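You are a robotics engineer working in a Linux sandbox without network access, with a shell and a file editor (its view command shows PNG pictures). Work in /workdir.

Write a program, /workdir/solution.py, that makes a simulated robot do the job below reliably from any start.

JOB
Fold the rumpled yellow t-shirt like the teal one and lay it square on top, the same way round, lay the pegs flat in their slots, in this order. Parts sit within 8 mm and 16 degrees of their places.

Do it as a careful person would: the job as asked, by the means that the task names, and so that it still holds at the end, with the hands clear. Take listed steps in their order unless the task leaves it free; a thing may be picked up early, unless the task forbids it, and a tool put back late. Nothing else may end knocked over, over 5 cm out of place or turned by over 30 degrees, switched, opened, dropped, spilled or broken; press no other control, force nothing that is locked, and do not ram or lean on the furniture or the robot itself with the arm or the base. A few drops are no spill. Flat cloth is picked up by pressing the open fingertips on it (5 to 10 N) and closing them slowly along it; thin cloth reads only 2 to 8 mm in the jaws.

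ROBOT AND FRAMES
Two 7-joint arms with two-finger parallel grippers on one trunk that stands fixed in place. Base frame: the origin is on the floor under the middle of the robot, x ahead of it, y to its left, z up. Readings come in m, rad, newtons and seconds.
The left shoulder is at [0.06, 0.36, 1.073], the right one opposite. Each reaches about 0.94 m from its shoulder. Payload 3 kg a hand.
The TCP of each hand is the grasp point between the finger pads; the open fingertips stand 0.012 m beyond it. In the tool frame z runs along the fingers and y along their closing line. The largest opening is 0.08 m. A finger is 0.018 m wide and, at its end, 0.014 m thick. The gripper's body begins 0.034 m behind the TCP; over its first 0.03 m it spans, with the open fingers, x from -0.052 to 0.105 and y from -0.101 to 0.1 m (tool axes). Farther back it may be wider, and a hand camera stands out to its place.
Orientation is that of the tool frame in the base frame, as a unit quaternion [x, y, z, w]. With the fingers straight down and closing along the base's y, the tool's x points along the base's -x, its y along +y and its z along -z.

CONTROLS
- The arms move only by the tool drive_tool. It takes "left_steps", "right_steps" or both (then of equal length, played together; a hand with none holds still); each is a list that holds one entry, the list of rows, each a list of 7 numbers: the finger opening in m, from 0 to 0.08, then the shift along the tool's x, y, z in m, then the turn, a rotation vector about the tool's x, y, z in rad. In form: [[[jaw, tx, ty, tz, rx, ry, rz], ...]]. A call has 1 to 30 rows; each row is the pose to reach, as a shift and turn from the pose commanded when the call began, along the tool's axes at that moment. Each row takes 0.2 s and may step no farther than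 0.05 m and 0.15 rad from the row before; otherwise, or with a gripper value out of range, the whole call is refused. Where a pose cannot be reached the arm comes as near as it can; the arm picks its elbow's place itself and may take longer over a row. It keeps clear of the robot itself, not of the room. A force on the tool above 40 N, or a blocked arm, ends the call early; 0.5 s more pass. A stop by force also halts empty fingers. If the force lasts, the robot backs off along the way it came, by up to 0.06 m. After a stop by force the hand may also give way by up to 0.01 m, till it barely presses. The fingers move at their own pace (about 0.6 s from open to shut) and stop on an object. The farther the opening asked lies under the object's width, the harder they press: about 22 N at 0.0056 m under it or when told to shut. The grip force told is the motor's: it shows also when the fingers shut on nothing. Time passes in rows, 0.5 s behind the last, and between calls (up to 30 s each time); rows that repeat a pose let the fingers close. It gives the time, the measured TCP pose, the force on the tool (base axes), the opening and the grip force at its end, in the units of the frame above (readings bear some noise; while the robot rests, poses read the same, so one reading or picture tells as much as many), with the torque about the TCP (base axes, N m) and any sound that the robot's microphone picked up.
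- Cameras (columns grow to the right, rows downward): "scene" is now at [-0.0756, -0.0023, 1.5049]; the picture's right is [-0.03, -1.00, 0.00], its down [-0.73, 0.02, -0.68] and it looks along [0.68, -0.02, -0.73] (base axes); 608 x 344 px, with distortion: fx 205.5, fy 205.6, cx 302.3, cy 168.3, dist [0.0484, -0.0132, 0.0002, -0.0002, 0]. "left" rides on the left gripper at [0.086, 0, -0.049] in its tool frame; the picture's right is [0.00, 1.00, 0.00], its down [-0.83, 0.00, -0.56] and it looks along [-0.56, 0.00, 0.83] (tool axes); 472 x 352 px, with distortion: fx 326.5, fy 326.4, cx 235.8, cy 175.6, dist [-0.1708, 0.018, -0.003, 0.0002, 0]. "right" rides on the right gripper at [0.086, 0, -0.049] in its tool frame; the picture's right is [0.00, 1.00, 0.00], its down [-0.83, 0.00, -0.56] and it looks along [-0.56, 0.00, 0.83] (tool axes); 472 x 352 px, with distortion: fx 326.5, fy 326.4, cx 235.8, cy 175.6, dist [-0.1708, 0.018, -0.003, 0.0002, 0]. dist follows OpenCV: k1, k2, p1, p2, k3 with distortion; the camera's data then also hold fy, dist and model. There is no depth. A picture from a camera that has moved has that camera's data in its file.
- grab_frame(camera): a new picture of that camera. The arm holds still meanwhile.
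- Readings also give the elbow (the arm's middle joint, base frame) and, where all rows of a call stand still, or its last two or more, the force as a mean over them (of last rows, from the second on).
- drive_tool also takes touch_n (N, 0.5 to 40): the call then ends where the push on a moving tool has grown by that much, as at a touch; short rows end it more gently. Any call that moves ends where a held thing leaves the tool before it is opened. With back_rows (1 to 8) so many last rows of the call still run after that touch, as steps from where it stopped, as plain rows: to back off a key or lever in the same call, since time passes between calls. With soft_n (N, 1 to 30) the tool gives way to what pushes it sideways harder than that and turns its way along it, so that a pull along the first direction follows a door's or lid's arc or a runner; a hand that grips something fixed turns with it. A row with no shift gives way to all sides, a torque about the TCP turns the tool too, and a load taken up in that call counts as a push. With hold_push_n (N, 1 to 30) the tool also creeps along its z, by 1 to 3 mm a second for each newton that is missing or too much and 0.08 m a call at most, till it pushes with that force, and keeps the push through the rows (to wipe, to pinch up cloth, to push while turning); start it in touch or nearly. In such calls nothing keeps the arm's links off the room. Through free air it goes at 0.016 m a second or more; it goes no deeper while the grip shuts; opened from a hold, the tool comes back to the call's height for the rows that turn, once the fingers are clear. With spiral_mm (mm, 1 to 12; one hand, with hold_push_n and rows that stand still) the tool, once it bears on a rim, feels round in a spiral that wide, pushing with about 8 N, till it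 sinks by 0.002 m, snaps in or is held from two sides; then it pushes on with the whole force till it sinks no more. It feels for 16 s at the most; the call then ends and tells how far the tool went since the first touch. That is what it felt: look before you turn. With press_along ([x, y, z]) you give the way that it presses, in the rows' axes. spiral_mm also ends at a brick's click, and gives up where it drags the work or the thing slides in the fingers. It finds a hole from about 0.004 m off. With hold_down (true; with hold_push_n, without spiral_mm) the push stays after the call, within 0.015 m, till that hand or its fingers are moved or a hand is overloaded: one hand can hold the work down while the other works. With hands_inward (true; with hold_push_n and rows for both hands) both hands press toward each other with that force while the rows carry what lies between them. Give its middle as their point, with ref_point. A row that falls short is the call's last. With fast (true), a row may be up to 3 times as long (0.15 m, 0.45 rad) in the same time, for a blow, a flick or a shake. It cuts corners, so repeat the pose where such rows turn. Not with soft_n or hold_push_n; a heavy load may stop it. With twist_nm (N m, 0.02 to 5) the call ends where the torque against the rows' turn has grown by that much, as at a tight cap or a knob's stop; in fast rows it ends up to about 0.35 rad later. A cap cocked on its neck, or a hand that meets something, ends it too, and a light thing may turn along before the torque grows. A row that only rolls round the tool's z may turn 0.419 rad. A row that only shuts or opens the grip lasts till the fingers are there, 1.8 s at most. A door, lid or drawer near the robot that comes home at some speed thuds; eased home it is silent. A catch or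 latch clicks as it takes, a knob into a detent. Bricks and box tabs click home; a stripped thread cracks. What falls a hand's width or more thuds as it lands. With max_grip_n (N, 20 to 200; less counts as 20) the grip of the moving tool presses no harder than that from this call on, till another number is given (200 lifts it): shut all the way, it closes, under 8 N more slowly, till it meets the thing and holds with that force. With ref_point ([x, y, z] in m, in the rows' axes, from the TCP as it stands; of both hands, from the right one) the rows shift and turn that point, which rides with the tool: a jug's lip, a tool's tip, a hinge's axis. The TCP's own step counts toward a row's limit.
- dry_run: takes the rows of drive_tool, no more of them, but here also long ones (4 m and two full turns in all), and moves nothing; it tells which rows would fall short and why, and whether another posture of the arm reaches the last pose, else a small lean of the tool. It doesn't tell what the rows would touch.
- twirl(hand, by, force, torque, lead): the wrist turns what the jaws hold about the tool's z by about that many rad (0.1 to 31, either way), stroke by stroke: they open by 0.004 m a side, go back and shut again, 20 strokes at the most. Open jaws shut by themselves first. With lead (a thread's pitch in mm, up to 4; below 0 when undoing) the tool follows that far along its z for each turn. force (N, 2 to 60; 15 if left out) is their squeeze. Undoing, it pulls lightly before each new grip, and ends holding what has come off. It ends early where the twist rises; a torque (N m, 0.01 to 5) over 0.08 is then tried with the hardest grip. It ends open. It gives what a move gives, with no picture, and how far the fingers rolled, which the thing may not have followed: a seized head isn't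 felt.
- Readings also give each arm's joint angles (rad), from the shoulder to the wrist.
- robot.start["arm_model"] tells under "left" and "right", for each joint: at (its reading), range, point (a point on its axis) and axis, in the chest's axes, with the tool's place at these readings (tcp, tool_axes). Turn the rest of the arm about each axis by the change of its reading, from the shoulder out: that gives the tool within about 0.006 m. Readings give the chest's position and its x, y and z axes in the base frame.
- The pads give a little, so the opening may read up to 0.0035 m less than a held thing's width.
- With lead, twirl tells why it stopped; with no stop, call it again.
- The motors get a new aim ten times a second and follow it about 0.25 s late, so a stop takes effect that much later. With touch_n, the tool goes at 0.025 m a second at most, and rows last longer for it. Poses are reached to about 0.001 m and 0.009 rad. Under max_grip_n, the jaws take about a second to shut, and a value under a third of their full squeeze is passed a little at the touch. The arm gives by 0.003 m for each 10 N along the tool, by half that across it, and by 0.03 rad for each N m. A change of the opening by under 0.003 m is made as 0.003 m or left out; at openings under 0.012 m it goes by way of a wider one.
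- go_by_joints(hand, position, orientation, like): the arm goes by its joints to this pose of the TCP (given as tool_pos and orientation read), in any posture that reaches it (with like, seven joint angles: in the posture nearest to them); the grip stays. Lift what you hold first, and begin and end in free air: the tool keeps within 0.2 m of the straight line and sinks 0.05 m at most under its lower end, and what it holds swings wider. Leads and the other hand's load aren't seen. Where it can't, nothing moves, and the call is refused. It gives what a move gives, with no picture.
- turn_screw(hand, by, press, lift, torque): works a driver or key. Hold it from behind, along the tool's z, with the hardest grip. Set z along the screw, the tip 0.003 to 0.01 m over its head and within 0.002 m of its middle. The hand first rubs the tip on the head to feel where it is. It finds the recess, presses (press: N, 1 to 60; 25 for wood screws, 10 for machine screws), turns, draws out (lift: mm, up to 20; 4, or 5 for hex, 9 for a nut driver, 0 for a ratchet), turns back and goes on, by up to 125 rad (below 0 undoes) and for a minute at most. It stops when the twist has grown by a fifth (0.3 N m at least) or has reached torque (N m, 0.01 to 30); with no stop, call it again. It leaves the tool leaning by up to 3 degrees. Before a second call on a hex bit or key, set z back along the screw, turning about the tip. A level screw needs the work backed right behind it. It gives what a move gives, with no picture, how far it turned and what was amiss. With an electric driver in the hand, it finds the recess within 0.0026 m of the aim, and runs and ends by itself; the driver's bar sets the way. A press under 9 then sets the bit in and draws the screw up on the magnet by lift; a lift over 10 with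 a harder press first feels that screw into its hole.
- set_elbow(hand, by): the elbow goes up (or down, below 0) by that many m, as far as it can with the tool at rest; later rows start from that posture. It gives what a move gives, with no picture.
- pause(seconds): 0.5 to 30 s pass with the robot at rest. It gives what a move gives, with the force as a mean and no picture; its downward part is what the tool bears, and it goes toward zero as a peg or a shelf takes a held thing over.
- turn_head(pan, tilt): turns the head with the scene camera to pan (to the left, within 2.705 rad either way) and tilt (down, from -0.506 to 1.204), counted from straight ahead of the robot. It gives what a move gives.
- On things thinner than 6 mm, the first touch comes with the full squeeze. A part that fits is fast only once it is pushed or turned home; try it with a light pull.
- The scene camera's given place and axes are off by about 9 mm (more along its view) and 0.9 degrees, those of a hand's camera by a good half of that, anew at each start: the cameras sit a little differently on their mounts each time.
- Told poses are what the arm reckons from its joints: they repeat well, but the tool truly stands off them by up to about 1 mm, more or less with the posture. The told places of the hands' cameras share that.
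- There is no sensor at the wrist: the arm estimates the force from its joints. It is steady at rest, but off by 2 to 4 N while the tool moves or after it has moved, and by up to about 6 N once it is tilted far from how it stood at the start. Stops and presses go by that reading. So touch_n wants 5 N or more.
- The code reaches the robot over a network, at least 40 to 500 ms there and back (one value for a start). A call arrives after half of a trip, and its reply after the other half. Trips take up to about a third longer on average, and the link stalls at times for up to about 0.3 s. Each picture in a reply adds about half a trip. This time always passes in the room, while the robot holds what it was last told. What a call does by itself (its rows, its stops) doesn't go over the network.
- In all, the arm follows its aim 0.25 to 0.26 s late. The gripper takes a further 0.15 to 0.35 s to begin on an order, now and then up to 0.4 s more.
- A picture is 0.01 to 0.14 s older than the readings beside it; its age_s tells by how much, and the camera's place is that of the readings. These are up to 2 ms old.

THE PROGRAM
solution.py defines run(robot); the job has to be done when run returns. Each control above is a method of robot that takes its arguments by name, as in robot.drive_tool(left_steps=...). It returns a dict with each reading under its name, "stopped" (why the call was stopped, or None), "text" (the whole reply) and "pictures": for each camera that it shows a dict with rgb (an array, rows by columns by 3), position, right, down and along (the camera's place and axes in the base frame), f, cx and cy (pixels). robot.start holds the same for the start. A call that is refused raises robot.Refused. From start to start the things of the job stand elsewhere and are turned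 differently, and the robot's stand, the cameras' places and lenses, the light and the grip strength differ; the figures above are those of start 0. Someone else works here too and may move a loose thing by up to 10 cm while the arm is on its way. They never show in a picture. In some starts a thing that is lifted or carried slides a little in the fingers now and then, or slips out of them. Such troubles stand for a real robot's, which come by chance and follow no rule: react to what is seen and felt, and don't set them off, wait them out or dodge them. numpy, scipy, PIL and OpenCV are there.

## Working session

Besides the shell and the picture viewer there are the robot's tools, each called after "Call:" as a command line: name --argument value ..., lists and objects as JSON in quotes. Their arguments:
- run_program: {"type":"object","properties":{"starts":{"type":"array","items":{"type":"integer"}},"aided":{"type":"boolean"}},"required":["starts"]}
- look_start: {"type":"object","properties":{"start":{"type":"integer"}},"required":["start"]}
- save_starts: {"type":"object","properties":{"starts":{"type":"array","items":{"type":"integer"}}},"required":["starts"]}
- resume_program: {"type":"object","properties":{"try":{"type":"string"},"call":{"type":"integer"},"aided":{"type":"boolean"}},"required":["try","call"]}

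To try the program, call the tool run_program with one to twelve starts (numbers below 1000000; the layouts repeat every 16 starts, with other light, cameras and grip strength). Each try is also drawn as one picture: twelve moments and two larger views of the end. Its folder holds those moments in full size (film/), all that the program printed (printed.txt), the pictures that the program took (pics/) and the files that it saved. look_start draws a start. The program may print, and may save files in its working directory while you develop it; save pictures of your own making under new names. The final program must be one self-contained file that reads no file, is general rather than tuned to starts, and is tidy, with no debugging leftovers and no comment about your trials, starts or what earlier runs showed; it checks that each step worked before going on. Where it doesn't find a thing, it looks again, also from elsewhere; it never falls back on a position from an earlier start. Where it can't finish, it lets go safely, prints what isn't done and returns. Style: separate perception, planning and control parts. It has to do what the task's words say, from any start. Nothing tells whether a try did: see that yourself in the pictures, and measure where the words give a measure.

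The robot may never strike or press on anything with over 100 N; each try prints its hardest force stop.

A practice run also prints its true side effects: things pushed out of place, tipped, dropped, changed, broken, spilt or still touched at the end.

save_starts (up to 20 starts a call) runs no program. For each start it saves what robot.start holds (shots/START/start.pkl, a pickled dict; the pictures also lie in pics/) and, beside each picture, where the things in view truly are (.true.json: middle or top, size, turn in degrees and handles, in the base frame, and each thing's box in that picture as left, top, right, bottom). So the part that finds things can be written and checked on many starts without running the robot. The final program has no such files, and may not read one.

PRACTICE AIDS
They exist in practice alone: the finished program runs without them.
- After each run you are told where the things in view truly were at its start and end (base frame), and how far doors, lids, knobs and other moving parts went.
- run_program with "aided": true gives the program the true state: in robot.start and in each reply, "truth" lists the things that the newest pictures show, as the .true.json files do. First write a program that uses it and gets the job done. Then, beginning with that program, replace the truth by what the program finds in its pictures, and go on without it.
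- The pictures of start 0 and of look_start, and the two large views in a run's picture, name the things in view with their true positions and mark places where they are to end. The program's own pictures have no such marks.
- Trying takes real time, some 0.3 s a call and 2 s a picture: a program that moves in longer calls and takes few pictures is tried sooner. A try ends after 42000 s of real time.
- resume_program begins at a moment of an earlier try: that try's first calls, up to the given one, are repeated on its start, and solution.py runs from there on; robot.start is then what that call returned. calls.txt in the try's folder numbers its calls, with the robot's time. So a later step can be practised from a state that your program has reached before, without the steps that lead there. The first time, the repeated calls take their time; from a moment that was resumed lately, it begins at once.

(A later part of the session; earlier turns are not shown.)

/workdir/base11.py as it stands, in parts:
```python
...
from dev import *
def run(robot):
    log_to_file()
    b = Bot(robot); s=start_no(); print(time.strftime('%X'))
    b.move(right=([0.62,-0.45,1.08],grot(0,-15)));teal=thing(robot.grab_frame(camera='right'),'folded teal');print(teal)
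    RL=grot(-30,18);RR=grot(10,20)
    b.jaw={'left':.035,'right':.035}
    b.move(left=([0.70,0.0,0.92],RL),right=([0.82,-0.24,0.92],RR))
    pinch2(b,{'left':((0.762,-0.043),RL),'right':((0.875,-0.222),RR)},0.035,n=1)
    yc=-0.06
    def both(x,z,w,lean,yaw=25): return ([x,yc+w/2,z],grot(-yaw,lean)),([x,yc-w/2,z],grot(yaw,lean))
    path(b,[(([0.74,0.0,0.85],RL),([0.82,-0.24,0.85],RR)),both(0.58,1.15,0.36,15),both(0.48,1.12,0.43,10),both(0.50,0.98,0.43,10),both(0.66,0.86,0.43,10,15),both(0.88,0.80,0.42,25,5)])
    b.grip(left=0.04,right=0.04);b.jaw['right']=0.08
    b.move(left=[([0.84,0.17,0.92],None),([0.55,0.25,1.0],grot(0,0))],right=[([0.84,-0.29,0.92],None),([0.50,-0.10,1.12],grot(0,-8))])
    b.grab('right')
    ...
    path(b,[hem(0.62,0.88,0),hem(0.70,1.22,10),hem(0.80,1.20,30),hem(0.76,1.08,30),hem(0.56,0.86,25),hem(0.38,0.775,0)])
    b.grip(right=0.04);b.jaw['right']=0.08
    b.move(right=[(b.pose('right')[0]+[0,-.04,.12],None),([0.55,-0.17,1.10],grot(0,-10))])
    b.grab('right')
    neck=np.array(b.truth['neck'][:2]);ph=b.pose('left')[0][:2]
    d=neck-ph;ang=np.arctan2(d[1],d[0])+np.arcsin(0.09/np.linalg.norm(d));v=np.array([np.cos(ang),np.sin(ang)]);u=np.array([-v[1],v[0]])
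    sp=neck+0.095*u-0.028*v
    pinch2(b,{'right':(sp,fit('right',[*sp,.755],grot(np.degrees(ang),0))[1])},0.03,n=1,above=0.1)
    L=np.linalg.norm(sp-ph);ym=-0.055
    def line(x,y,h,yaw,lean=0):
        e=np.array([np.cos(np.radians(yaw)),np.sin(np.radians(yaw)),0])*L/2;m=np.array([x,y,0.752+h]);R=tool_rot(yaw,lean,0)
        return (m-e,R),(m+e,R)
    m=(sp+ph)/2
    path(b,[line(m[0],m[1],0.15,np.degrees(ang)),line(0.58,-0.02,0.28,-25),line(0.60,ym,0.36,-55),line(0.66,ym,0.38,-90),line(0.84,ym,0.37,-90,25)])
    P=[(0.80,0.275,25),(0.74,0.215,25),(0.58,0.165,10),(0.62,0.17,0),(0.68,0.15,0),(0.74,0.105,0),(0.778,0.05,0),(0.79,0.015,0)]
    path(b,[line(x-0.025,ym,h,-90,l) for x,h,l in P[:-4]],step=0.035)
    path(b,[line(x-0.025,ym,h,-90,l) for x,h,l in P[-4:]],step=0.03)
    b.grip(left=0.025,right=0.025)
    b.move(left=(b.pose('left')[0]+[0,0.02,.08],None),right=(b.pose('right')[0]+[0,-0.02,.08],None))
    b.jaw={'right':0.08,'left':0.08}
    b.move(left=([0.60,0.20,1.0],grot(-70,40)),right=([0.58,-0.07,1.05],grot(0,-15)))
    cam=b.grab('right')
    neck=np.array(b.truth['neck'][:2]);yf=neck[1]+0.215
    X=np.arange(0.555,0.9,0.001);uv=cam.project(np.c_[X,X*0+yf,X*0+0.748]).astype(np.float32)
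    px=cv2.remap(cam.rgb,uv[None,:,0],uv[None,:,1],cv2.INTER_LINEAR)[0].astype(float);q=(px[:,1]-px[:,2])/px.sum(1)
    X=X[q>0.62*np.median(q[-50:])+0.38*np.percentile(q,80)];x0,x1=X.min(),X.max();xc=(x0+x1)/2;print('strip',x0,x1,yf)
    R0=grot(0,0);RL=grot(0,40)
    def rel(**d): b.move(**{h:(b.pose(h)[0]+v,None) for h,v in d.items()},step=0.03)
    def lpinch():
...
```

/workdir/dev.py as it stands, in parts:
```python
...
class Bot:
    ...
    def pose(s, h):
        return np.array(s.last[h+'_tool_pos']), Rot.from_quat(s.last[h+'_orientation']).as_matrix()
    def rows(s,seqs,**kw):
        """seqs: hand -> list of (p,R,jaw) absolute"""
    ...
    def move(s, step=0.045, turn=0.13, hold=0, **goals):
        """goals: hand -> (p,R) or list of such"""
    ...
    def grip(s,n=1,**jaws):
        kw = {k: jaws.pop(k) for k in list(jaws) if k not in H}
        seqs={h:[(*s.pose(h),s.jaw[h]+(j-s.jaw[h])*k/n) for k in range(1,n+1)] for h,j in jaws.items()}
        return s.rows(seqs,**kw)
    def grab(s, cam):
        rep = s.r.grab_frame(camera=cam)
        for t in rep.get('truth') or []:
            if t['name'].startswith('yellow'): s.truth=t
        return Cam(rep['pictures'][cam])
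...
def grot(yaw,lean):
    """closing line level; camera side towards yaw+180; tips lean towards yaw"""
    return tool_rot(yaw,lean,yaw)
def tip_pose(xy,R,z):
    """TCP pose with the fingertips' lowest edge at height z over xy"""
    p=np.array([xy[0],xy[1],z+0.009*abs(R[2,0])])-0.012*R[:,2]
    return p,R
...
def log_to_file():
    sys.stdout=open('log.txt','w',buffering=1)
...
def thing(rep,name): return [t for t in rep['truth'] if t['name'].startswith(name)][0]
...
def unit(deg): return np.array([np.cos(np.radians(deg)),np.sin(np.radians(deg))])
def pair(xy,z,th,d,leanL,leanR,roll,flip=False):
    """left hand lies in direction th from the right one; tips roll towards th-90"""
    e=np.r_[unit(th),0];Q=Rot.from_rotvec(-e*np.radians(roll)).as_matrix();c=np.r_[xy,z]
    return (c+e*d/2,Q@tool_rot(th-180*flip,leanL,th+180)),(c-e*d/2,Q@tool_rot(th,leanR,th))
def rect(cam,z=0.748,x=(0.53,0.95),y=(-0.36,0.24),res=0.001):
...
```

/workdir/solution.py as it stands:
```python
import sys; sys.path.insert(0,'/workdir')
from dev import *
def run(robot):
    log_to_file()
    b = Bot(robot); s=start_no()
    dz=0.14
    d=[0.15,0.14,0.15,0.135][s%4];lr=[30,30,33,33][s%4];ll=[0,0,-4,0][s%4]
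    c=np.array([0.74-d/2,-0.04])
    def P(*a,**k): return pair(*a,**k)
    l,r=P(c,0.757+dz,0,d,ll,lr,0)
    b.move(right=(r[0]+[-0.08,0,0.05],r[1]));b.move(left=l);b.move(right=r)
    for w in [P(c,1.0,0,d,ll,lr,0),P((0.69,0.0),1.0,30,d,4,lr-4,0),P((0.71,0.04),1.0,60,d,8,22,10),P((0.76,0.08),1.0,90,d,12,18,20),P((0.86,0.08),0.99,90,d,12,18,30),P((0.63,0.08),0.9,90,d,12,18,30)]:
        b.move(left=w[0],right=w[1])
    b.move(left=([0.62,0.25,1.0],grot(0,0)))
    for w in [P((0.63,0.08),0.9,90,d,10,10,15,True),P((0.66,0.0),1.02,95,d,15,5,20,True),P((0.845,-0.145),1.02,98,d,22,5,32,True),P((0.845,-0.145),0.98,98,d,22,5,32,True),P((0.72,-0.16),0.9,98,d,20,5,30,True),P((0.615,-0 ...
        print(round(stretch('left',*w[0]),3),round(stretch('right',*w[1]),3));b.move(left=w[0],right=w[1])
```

Call:
run_program --starts '[0,1,2,3]' --aided true

```text
start 0: the program ran to its end; ended at 38 s after 16 calls; force stops 0; side effects: none; picture: runs/013_start0/film.png
truly, at the start (base frame, m): yellow t-shirt middle [0.821, -0.126, 0.772], its own corners (two of the hem, then the upper outer ends) [[0.742, -0.13, 0.741], [0.814, -0.122, 0.741], [0.87, -0.224, 0.741], [0.766, -0.049, 0.741]], the middle of its top edge [0.905, -0.148, 0.745], 21% lying open; peg holder middle [0.862, 0.3, 0.753], turned -92.0 degrees; red peg middle [0.747, 0.37, 0.754], turned -8.0 degrees; red peg middle [0.745, 0.304, 0.754], turned -178.0 degrees; red peg middle [0.742, 0.238, 0.754], turned 3.0 degrees; red peg middle [0.643, 0.348, 0.754], turned 167.0 degrees; red peg middle [0.64, 0.268, 0.754], turned -16.0 degrees; cork mat middle [0.757, 0.304, 0.743], turned -92.0 degrees
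truly, at the end (base frame, m): yellow t-shirt middle [0.821, -0.126, 0.772], its own corners (two of the hem, then the upper outer ends) [[0.742, -0.13, 0.741], [0.814, -0.122, 0.741], [0.87, -0.224, 0.741], [0.766, -0.049, 0.741]], the middle of its top edge [0.905, -0.148, 0.745], 21% lying open; peg holder middle [0.862, 0.3, 0.753], turned -92.0 degrees; red peg middle [0.747, 0.37, 0.754], turned -8.0 degrees; red peg middle [0.745, 0.304, 0.754], turned -178.0 degrees; red peg middle [0.742, 0.238, 0.754], turned 3.0 degrees; red peg middle [0.643, 0.348, 0.754], turned 167.0 degrees; red peg middle [0.64, 0.268, 0.754], turned -16.0 degrees; folded teal t-shirt middle [0.782, -0.5, 0.777], turned -91.0 degrees; folded red t-shirt middle [0.78, -0.499, 0.756], turned -94.0 degrees; white laundry board middle [0.779, -0.497, 0.743], turned -93.0 degrees

start 1: the program ran to its end; ended at 40 s after 16 calls; force stops 0; side effects: none; picture: runs/013_start1/film.png
truly, at the start (base frame, m): yellow t-shirt middle [0.821, -0.126, 0.772], its own corners (two of the hem, then the upper outer ends) [[0.742, -0.13, 0.741], [0.814, -0.122, 0.741], [0.87, -0.225, 0.741], [0.766, -0.049, 0.741]], the middle of its top edge [0.905, -0.149, 0.745], 21% lying open; peg holder middle [0.864, 0.285, 0.753], turned -90.0 degrees; red peg middle [0.748, 0.352, 0.754], turned -6.0 degrees; red peg middle [0.747, 0.286, 0.754], turned -176.0 degrees; red peg middle [0.747, 0.22, 0.754], turned 5.0 degrees; red peg middle [0.645, 0.327, 0.754], turned 169.0 degrees; red peg middle [0.644, 0.247, 0.754], turned -14.0 degrees
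truly, at the end (base frame, m): yellow t-shirt middle [0.821, -0.126, 0.772], its own corners (two of the hem, then the upper outer ends) [[0.742, -0.13, 0.741], [0.814, -0.122, 0.741], [0.87, -0.225, 0.741], [0.766, -0.049, 0.741]], the middle of its top edge [0.905, -0.149, 0.745], 21% lying open; peg holder middle [0.864, 0.285, 0.753], turned -90.0 degrees; red peg middle [0.748, 0.352, 0.754], turned -6.0 degrees; red peg middle [0.747, 0.286, 0.754], turned -176.0 degrees; red peg middle [0.747, 0.22, 0.754], turned 5.0 degrees; red peg middle [0.645, 0.327, 0.754], turned 169.0 degrees; red peg middle [0.644, 0.247, 0.754], turned -14.0 degrees; folded red t-shirt middle [0.754, -0.455, 0.756], turned -74.0 degrees; white laundry board middle [0.753, -0.458, 0.743], turned -72.0 degrees; cork mat middle [0.759, 0.286, 0.743], turned -90.0 degrees

start 2: the program ran to its end; ended at 34 s after 16 calls; force stops 0; side effects: none; picture: runs/013_start2/film.png
truly, at the start (base frame, m): yellow t-shirt middle [0.821, -0.126, 0.772], its own corners (two of the hem, then the upper outer ends) [[0.742, -0.13, 0.741], [0.814, -0.122, 0.741], [0.87, -0.224, 0.741], [0.766, -0.049, 0.741]], the middle of its top edge [0.905, -0.148, 0.745], 21% lying open; peg holder middle [0.863, 0.295, 0.753], turned -90.0 degrees; red peg middle [0.746, 0.361, 0.754], turned -6.0 degrees; red peg middle [0.746, 0.295, 0.754], turned -176.0 degrees; red peg middle [0.746, 0.229, 0.754], turned 5.0 degrees; red peg middle [0.643, 0.335, 0.754], turned 169.0 degrees; red peg middle [0.643, 0.255, 0.754], turned -14.0 degrees; cork mat middle [0.758, 0.295, 0.743], turned -90.0 degrees
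truly, at the end (base frame, m): yellow t-shirt middle [0.821, -0.126, 0.772], its own corners (two of the hem, then the upper outer ends) [[0.742, -0.13, 0.741], [0.814, -0.122, 0.741], [0.87, -0.224, 0.741], [0.766, -0.049, 0.741]], the middle of its top edge [0.905, -0.148, 0.745], 21% lying open; peg holder middle [0.863, 0.295, 0.753], turned -90.0 degrees; red peg middle [0.746, 0.361, 0.754], turned -6.0 degrees; red peg middle [0.746, 0.295, 0.754], turned -176.0 degrees; red peg middle [0.746, 0.229, 0.754], turned 5.0 degrees; red peg middle [0.643, 0.335, 0.754], turned 169.0 degrees; red peg middle [0.643, 0.255, 0.754], turned -14.0 degrees; folded teal t-shirt middle [0.73, -0.509, 0.777], turned -89.0 degrees; folded red t-shirt middle [0.729, -0.506, 0.756], turned -92.0 degrees; white laundry board middle [0.728, -0.506, 0.743], turned -90.0 degrees; cork mat middle [0.758, 0.295, 0.743], turned -90.0 degrees

start 3: the program ran to its end; ended at 39 s after 16 calls; force stops 0; side effects: none; picture: runs/013_start3/film.png
truly, at the start (base frame, m): yellow t-shirt middle [0.821, -0.126, 0.772], its own corners (two of the hem, then the upper outer ends) [[0.742, -0.13, 0.741], [0.814, -0.122, 0.741], [0.87, -0.225, 0.741], [0.766, -0.049, 0.741]], the middle of its top edge [0.905, -0.149, 0.745], 21% lying open; peg holder middle [0.863, 0.295, 0.753], turned -90.0 degrees; red peg middle [0.746, 0.361, 0.754], turned -6.0 degrees; red peg middle [0.746, 0.295, 0.754], turned -176.0 degrees; red peg middle [0.746, 0.229, 0.754], turned 5.0 degrees; red peg middle [0.643, 0.335, 0.754], turned 169.0 degrees; red peg middle [0.643, 0.255, 0.754], turned -14.0 degrees; cork mat middle [0.758, 0.295, 0.743], turned -90.0 degrees
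truly, at the end (base frame, m): yellow t-shirt middle [0.821, -0.126, 0.772], its own corners (two of the hem, then the upper outer ends) [[0.742, -0.13, 0.741], [0.814, -0.122, 0.741], [0.87, -0.225, 0.741], [0.766, -0.049, 0.741]], the middle of its top edge [0.905, -0.149, 0.745], 21% lying open; peg holder middle [0.863, 0.295, 0.753], turned -90.0 degrees; red peg middle [0.746, 0.361, 0.754], turned -6.0 degrees; red peg middle [0.746, 0.295, 0.754], turned -176.0 degrees; red peg middle [0.746, 0.229, 0.754], turned 5.0 degrees; red peg middle [0.643, 0.335, 0.754], turned 169.0 degrees; red peg middle [0.643, 0.255, 0.754], turned -14.0 degrees; folded teal t-shirt middle [0.729, -0.426, 0.777], turned -88.0 degrees; folded red t-shirt middle [0.728, -0.422, 0.756], turned -90.0 degrees; white laundry board middle [0.726, -0.423, 0.743], turned -89.0 degrees
```

```bash
cd /workdir; for s in 0 3; do cat runs/013_start$s/log.txt | sed 's/F\[[^]]*\]//g; s/o0\.[0-9]*//g' | cut -c1-170; done; grep -c "err [0-9][0-9]" runs/013_start*/log.txt
```

```text
[1.7] 5 rows 5s   | r [ 0.509 -0.04   0.947] err 1mm 0deg   e-0.30,1.38
[5.1] 11 rows 8s   | l [ 0.74  -0.04   0.896] err 1mm 0deg   e0.22,1.16
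[6.5] 3 rows 5s   | r [ 0.589 -0.04   0.897] err 1mm 0deg   e-0.28,1.34
[8.4] 3 rows 5s   | l [ 0.74 -0.04  1.  ] err 0mm 0deg   e0.21,1.17 | r [ 0.59  -0.04   0.999] err 1mm 0deg   e-0.30,1.37
[10.3] 5 rows 5s   | l [0.755 0.037 1.   ] err 0mm 0deg   e0.26,1.21 | r [ 0.625 -0.037  1.001] err 1mm 0deg   e-0.32,1.36
[12.2] 5 rows 6s   | l [0.748 0.106 1.   ] err 1mm 0deg   e0.32,1.29 | r [ 0.672 -0.026  0.999] err 1mm 0deg   e-0.33,1.33
[14.1] 5 rows 5s   | l [0.76  0.155 1.   ] err 0mm 0deg   e0.32,1.32 | r [0.76  0.006 1.   ] err 1mm 0deg   e-0.32,1.26
[15.7] 3 rows 4s   | l [0.86  0.155 0.99 ] err 0mm 1deg   e0.31,1.25 | r [0.86  0.005 0.99 ] err 0mm 0deg   e-0.29,1.17
[18.4] 6 rows 9s   | l [0.631 0.154 0.9  ] err 1mm 0deg   e0.31,1.34 | r [0.632 0.005 0.899] err 2mm 0deg   e-0.27,1.31
[22.7] 13 rows 12s   | l [0.62 0.25 1.  ] err 1mm 0deg   e0.36,1.37
0.46 0.529
[26.9] 13 rows 13s   | l [0.63  0.154 0.9  ] err 1mm 0deg   e0.39,1.33 | r [0.63  0.005 0.9  ] err 1mm 0deg   e-0.30,1.30
0.502 0.527
[29.5] 4 rows 7s   | l [0.654 0.077 1.02 ] err 2mm 0deg   e0.36,1.35 | r [ 0.665 -0.073  1.02 ] err 2mm 1deg   e-0.34,1.35
0.691 0.628
[31.5] 6 rows 7s   | l [ 0.834 -0.071  1.021] err 1mm 0deg   e0.26,1.18 | r [ 0.856 -0.219  1.021] err 1mm 1deg   e-0.39,1.26
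0.689 0.624
[33.4] 1 rows 6s   | l [ 0.834 -0.072  0.979] err 2mm 0deg   e0.26,1.17 | r [ 0.855 -0.221  0.98 ] err 2mm 0deg   e-0.39,1.25
0.599 0.504
[35.7] 4 rows 6s   | l [ 0.71  -0.085  0.9  ] err 1mm 0deg   e0.26,1.24 | r [ 0.731 -0.234  0.899] err 2mm 0deg   e-0.39,1.30
0.532 0.4
[37.9] 3 rows 7s   | l [ 0.606 -0.105  0.88 ] err 2mm 0deg   e0.23,1.28 | r [ 0.626 -0.255  0.879] err 1mm 0deg   e-0.37,1.34
[1.8] 5 rows 5s   | r [ 0.525 -0.04   0.948] err 1mm 0deg   e-0.29,1.38
[4.9] 11 rows 8s   | l [ 0.741 -0.04   0.897] err 1mm 0deg   e0.21,1.16
[6.5] 3 rows 3s   | r [ 0.605 -0.04   0.896] err 1mm 0deg   e-0.27,1.33
[8.7] 3 rows 7s   | l [ 0.74 -0.04  1.  ] err 0mm 0deg   e0.22,1.17 | r [ 0.605 -0.04   1.   ] err 1mm 0deg   e-0.29,1.37
[10.8] 5 rows 5s   | l [0.749 0.034 1.   ] err 0mm 0deg   e0.27,1.22 | r [ 0.632 -0.034  1.   ] err 1mm 1deg   e-0.31,1.36
[13.5] 5 rows 6s   | l [0.743 0.097 0.999] err 1mm 0deg   e0.32,1.29 | r [ 0.676 -0.018  1.   ] err 0mm 0deg   e-0.32,1.33
[15.7] 5 rows 6s   | l [0.76  0.148 1.   ] err 0mm 0deg   e0.33,1.32 | r [0.76  0.013 1.   ] err 1mm 0deg   e-0.32,1.26
[17.9] 3 rows 5s   | l [0.86  0.147 0.99 ] err 1mm 0deg   e0.31,1.25 | r [0.86  0.012 0.99 ] err 1mm 0deg   e-0.28,1.17
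[20.8] 6 rows 6s   | l [0.631 0.149 0.899] err 2mm 0deg   e0.30,1.34 | r [0.63  0.013 0.899] err 1mm 0deg   e-0.27,1.30
[25.1] 13 rows 10s   | l [0.619 0.249 1.001] err 2mm 0deg   e0.36,1.37
0.463 0.533
[28.8] 13 rows 9s   | l [0.63  0.147 0.9  ] err 1mm 0deg   e0.39,1.33 | r [0.63  0.013 0.9  ] err 1mm 0deg   e-0.30,1.30
0.506 0.53
[30.6] 4 rows 5s   | l [0.654 0.068 1.02 ] err 1mm 0deg   e0.36,1.35 | r [ 0.666 -0.067  1.021] err 1mm 0deg   e-0.33,1.35
0.696 0.628
[33.1] 6 rows 8s   | l [ 0.836 -0.078  1.021] err 1mm 0deg   e0.25,1.17 | r [ 0.855 -0.212  1.02 ] err 0mm 0deg   e-0.38,1.27
0.694 0.625
[34.5] 1 rows 4s   | l [ 0.835 -0.079  0.979] err 1mm 0deg   e0.25,1.16 | r [ 0.855 -0.212  0.979] err 1mm 0deg   e-0.38,1.25
0.604 0.504
[36.3] 4 rows 7s   | l [ 0.711 -0.093  0.9  ] err 0mm 1deg   e0.25,1.23 | r [ 0.729 -0.226  0.9  ] err 1mm 0deg   e-0.38,1.30
0.538 0.4
[38.6] 3 rows 6s   | l [ 0.606 -0.113  0.88 ] err 1mm 0deg   e0.23,1.27 | r [ 0.625 -0.246  0.881] err 1mm 0deg   e-0.36,1.34
runs/013_start0/log.txt:0
runs/013_start1/log.txt:0
runs/013_start2/log.txt:0
runs/013_start3/log.txt:0
```

```bash
cd /workdir; python - <<'EOF'
src=open('base11.py').read()
head=src[:src.index("    b.move(left=([0.60,0.20,1.0],grot(-70,40)),right=([0.58,-0.07,1.05]")]
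head=head.replace("def run(robot):\n    log_to_file()","def run(robot):\n    log_to_file()\n    try: work(robot)\n    except Exception:\n        import traceback;print(traceback.format_exc())\ndef work(robot):")
head=head.replace("teal=thing(robot.grab_frame(camera='right'),'folded teal');print(teal)","rep=robot.grab_frame(camera='right');teal=thing(rep,'folded teal');bd0=thing(rep,'white');print(teal,bd0)")
head=head.replace("ym=-0.055","ym=-0.035").replace("x-0.025,ym","x-0.045,ym").replace("line(0.84,ym,0.37,-90,25)","line(0.82,ym,0.37,-90,25)")
tail='''
    def look(y,x=0.58):
        b.jaw={'right':0.08,'left':0.08}
        b.move(left=([0.60,0.30,0.98],grot(0,0)),right=([x,y,1.05],grot(0,-15)));return b.grab('right')
    c,size,a,lo=rect(look(-0.05));print(b.truth['neck'])
    fold=c+unit(a+90)*(lo[1]+0.012+0.215)
    near=fold-unit(a)*(size[0]/2-0.016);far=fold+unit(a)*(size[0]/2-0.016);far[0]=min(far[0],0.742)
    op=[0.04,0.06,0.03][s%3]
    RL=grot(a,0);RR=grot(a,31)
    def pinch_pair(l,r,op,via):
        b.jaw={h:op for h in H};up=lambda p,z:(p[0]+[0,0,z],p[1])
        b.move(left=via[0]+[up(l,0.05),up(l,0.012),up(l,0.003)],right=via[1]+[up(r,0.05),up(r,0.012),up(r,0.003)])
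        seqs={h:[(*b.pose(h),op)]+[(*b.pose(h),op*(1-k/2)) for k in range(1,3)] for h in H}
        b.rows(seqs,hold_push_n=7)
    l=tip_pose(far,RL,0.745);r=tip_pose(near,RR,0.745)
    pinch_pair(l,r,op,([(l[0]+[0,0.12,0.12],RL)],[(r[0]+[-0.07,-0.03,0.12],RR)]))
    d=np.linalg.norm(b.pose('left')[0]-b.pose('right')[0]);m=(b.pose('left')[0]+b.pose('right')[0])[:2]/2;print('d',d)
    def go(W,**k): b.move(left=[w[0] for w in W],right=[w[1] for w in W],**k)
    yc=0.075
    go([pair(m,1.0,a,d,0,31,0)],step=0.035);b.grab('scene')
    go([pair((0.69,0.0),1.0,30,d,4,27,0),pair((0.71,0.04),1.0,60,d,8,22,10),pair((0.76,yc),1.0,90,d,12,18,20),pair((0.86,yc),0.99,90,d,12,18,30)])
    go([pair((x,yc),z,90,d,12,18,ro) for x,z,ro in[(0.85,0.94,30),(0.74,0.835,30),(0.635,0.775,[30,15][s//6])]],step=0.03)
    def release(o=0.03):
        b.grip(left=o,right=o);b.move(**{h:[(b.pose(h)[0]-0.05*b.pose(h)[1][:,2],None),(b.pose(h)[0]-0.05*b.pose(h)[1][:,2]+[0,0.03*g,0.06],None)] for h,g in zip(H,(1,-1))})
    release()
    c,size,a,lo=rect(look(0.06))
    def drag(bd,to,psi2):
        psi=bd['yaw']+90;c=np.array(bd['centre'][:2]);R=grot(psi,21)
        p,_=tip_pose(c-unit(psi)*0.131,R,0.75);b.move(right=[(p+[-0.02,0,0.15],R),(p+[0,0,0.015],R),(p,R)])
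        dn=[float(x) for x in R.T@[0,0,-1]]
        b.rows({'right':[(*b.pose('right'),0.08)]*4},hold_push_n=12,press_along=dn)
        p0,_=b.pose('right');p1=tip_pose(to-unit(psi2)*0.131,grot(psi2,21),0.75)[0];p1[2]=p0[2];n=min(30,int(np.linalg.norm(p1-p0)/0.012)+1)
        b.rows({'right':[(p0+(p1-p0)*k/n,grot(psi+(psi2-psi)*k/n,21),0.08) for k in range(1,n+1)]},hold_push_n=12,press_along=dn)
        b.move(right=[(b.pose('right')[0]+[-0.02,0,0.1],None),([0.56,to[1]+0.02,1.08],grot(0,-15))]);rep=robot.grab_frame(camera='right')
        print([(t['name'][:10],t['centre'][:2],t.get('yaw')) for t in rep['truth'] if t['name'][:4] in('fold','whit')])
        return rep
    rep=drag(bd0,np.array([0.705,-0.18]),7);teal=thing(rep,'folded teal');bd=thing(rep,'white')
    roll,op,inset,zt=[(0,0.05,0.010,0.742),(15,0.05,0.008,0.746),(0,0.04,0.026,0.75),(25,0.04,0.002,0.747)][s%4]
    d=size[1]-0.032;m=c-unit(a)*(size[0]/2-inset)
    l,r=pair(m,zt+0.014,a+90,d,10,10,roll,True)
    pinch_pair(l,r,op,([(l[0]+[0,0.05,0.12],l[1])],[(r[0]+[0,-0.03,0.14],r[1])]))
    psi=teal['yaw']+90;tc=np.array(teal['centre'][:2])
    def over(t,h,ro): return pair(tc+unit(psi)*t,0.80+h,psi+90,d,22,5,ro,True)
    go([pair(m+unit(a)*0.07,0.90,a+90,d,12,8,roll,True),pair(m+unit(a)*0.1,1.04,a+90,d,15,8,20,True),over(0.14,0.24,32)],step=0.04);b.grab('scene')
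    go([over(0.14,0.185,32),over(0.02,0.08,30),over(-0.085,0.025,[30,40][s//6])],step=0.03)
    release()
    c,size,a,lo=rect(look(tc[1]),z=0.795);print('teal',tc,psi)
    b.move(right=([0.48,tc[1],0.95],grot(0,15)));b.grab('right')
    if s%2==0: drag(bd,np.array(bd0['centre'][:2]),bd0['yaw']+90)
    print(time.strftime('%X'))
'''
open('solution.py','w').write(head+tail)
EOF
python -c "import solution"
```

```text
(no output)
```

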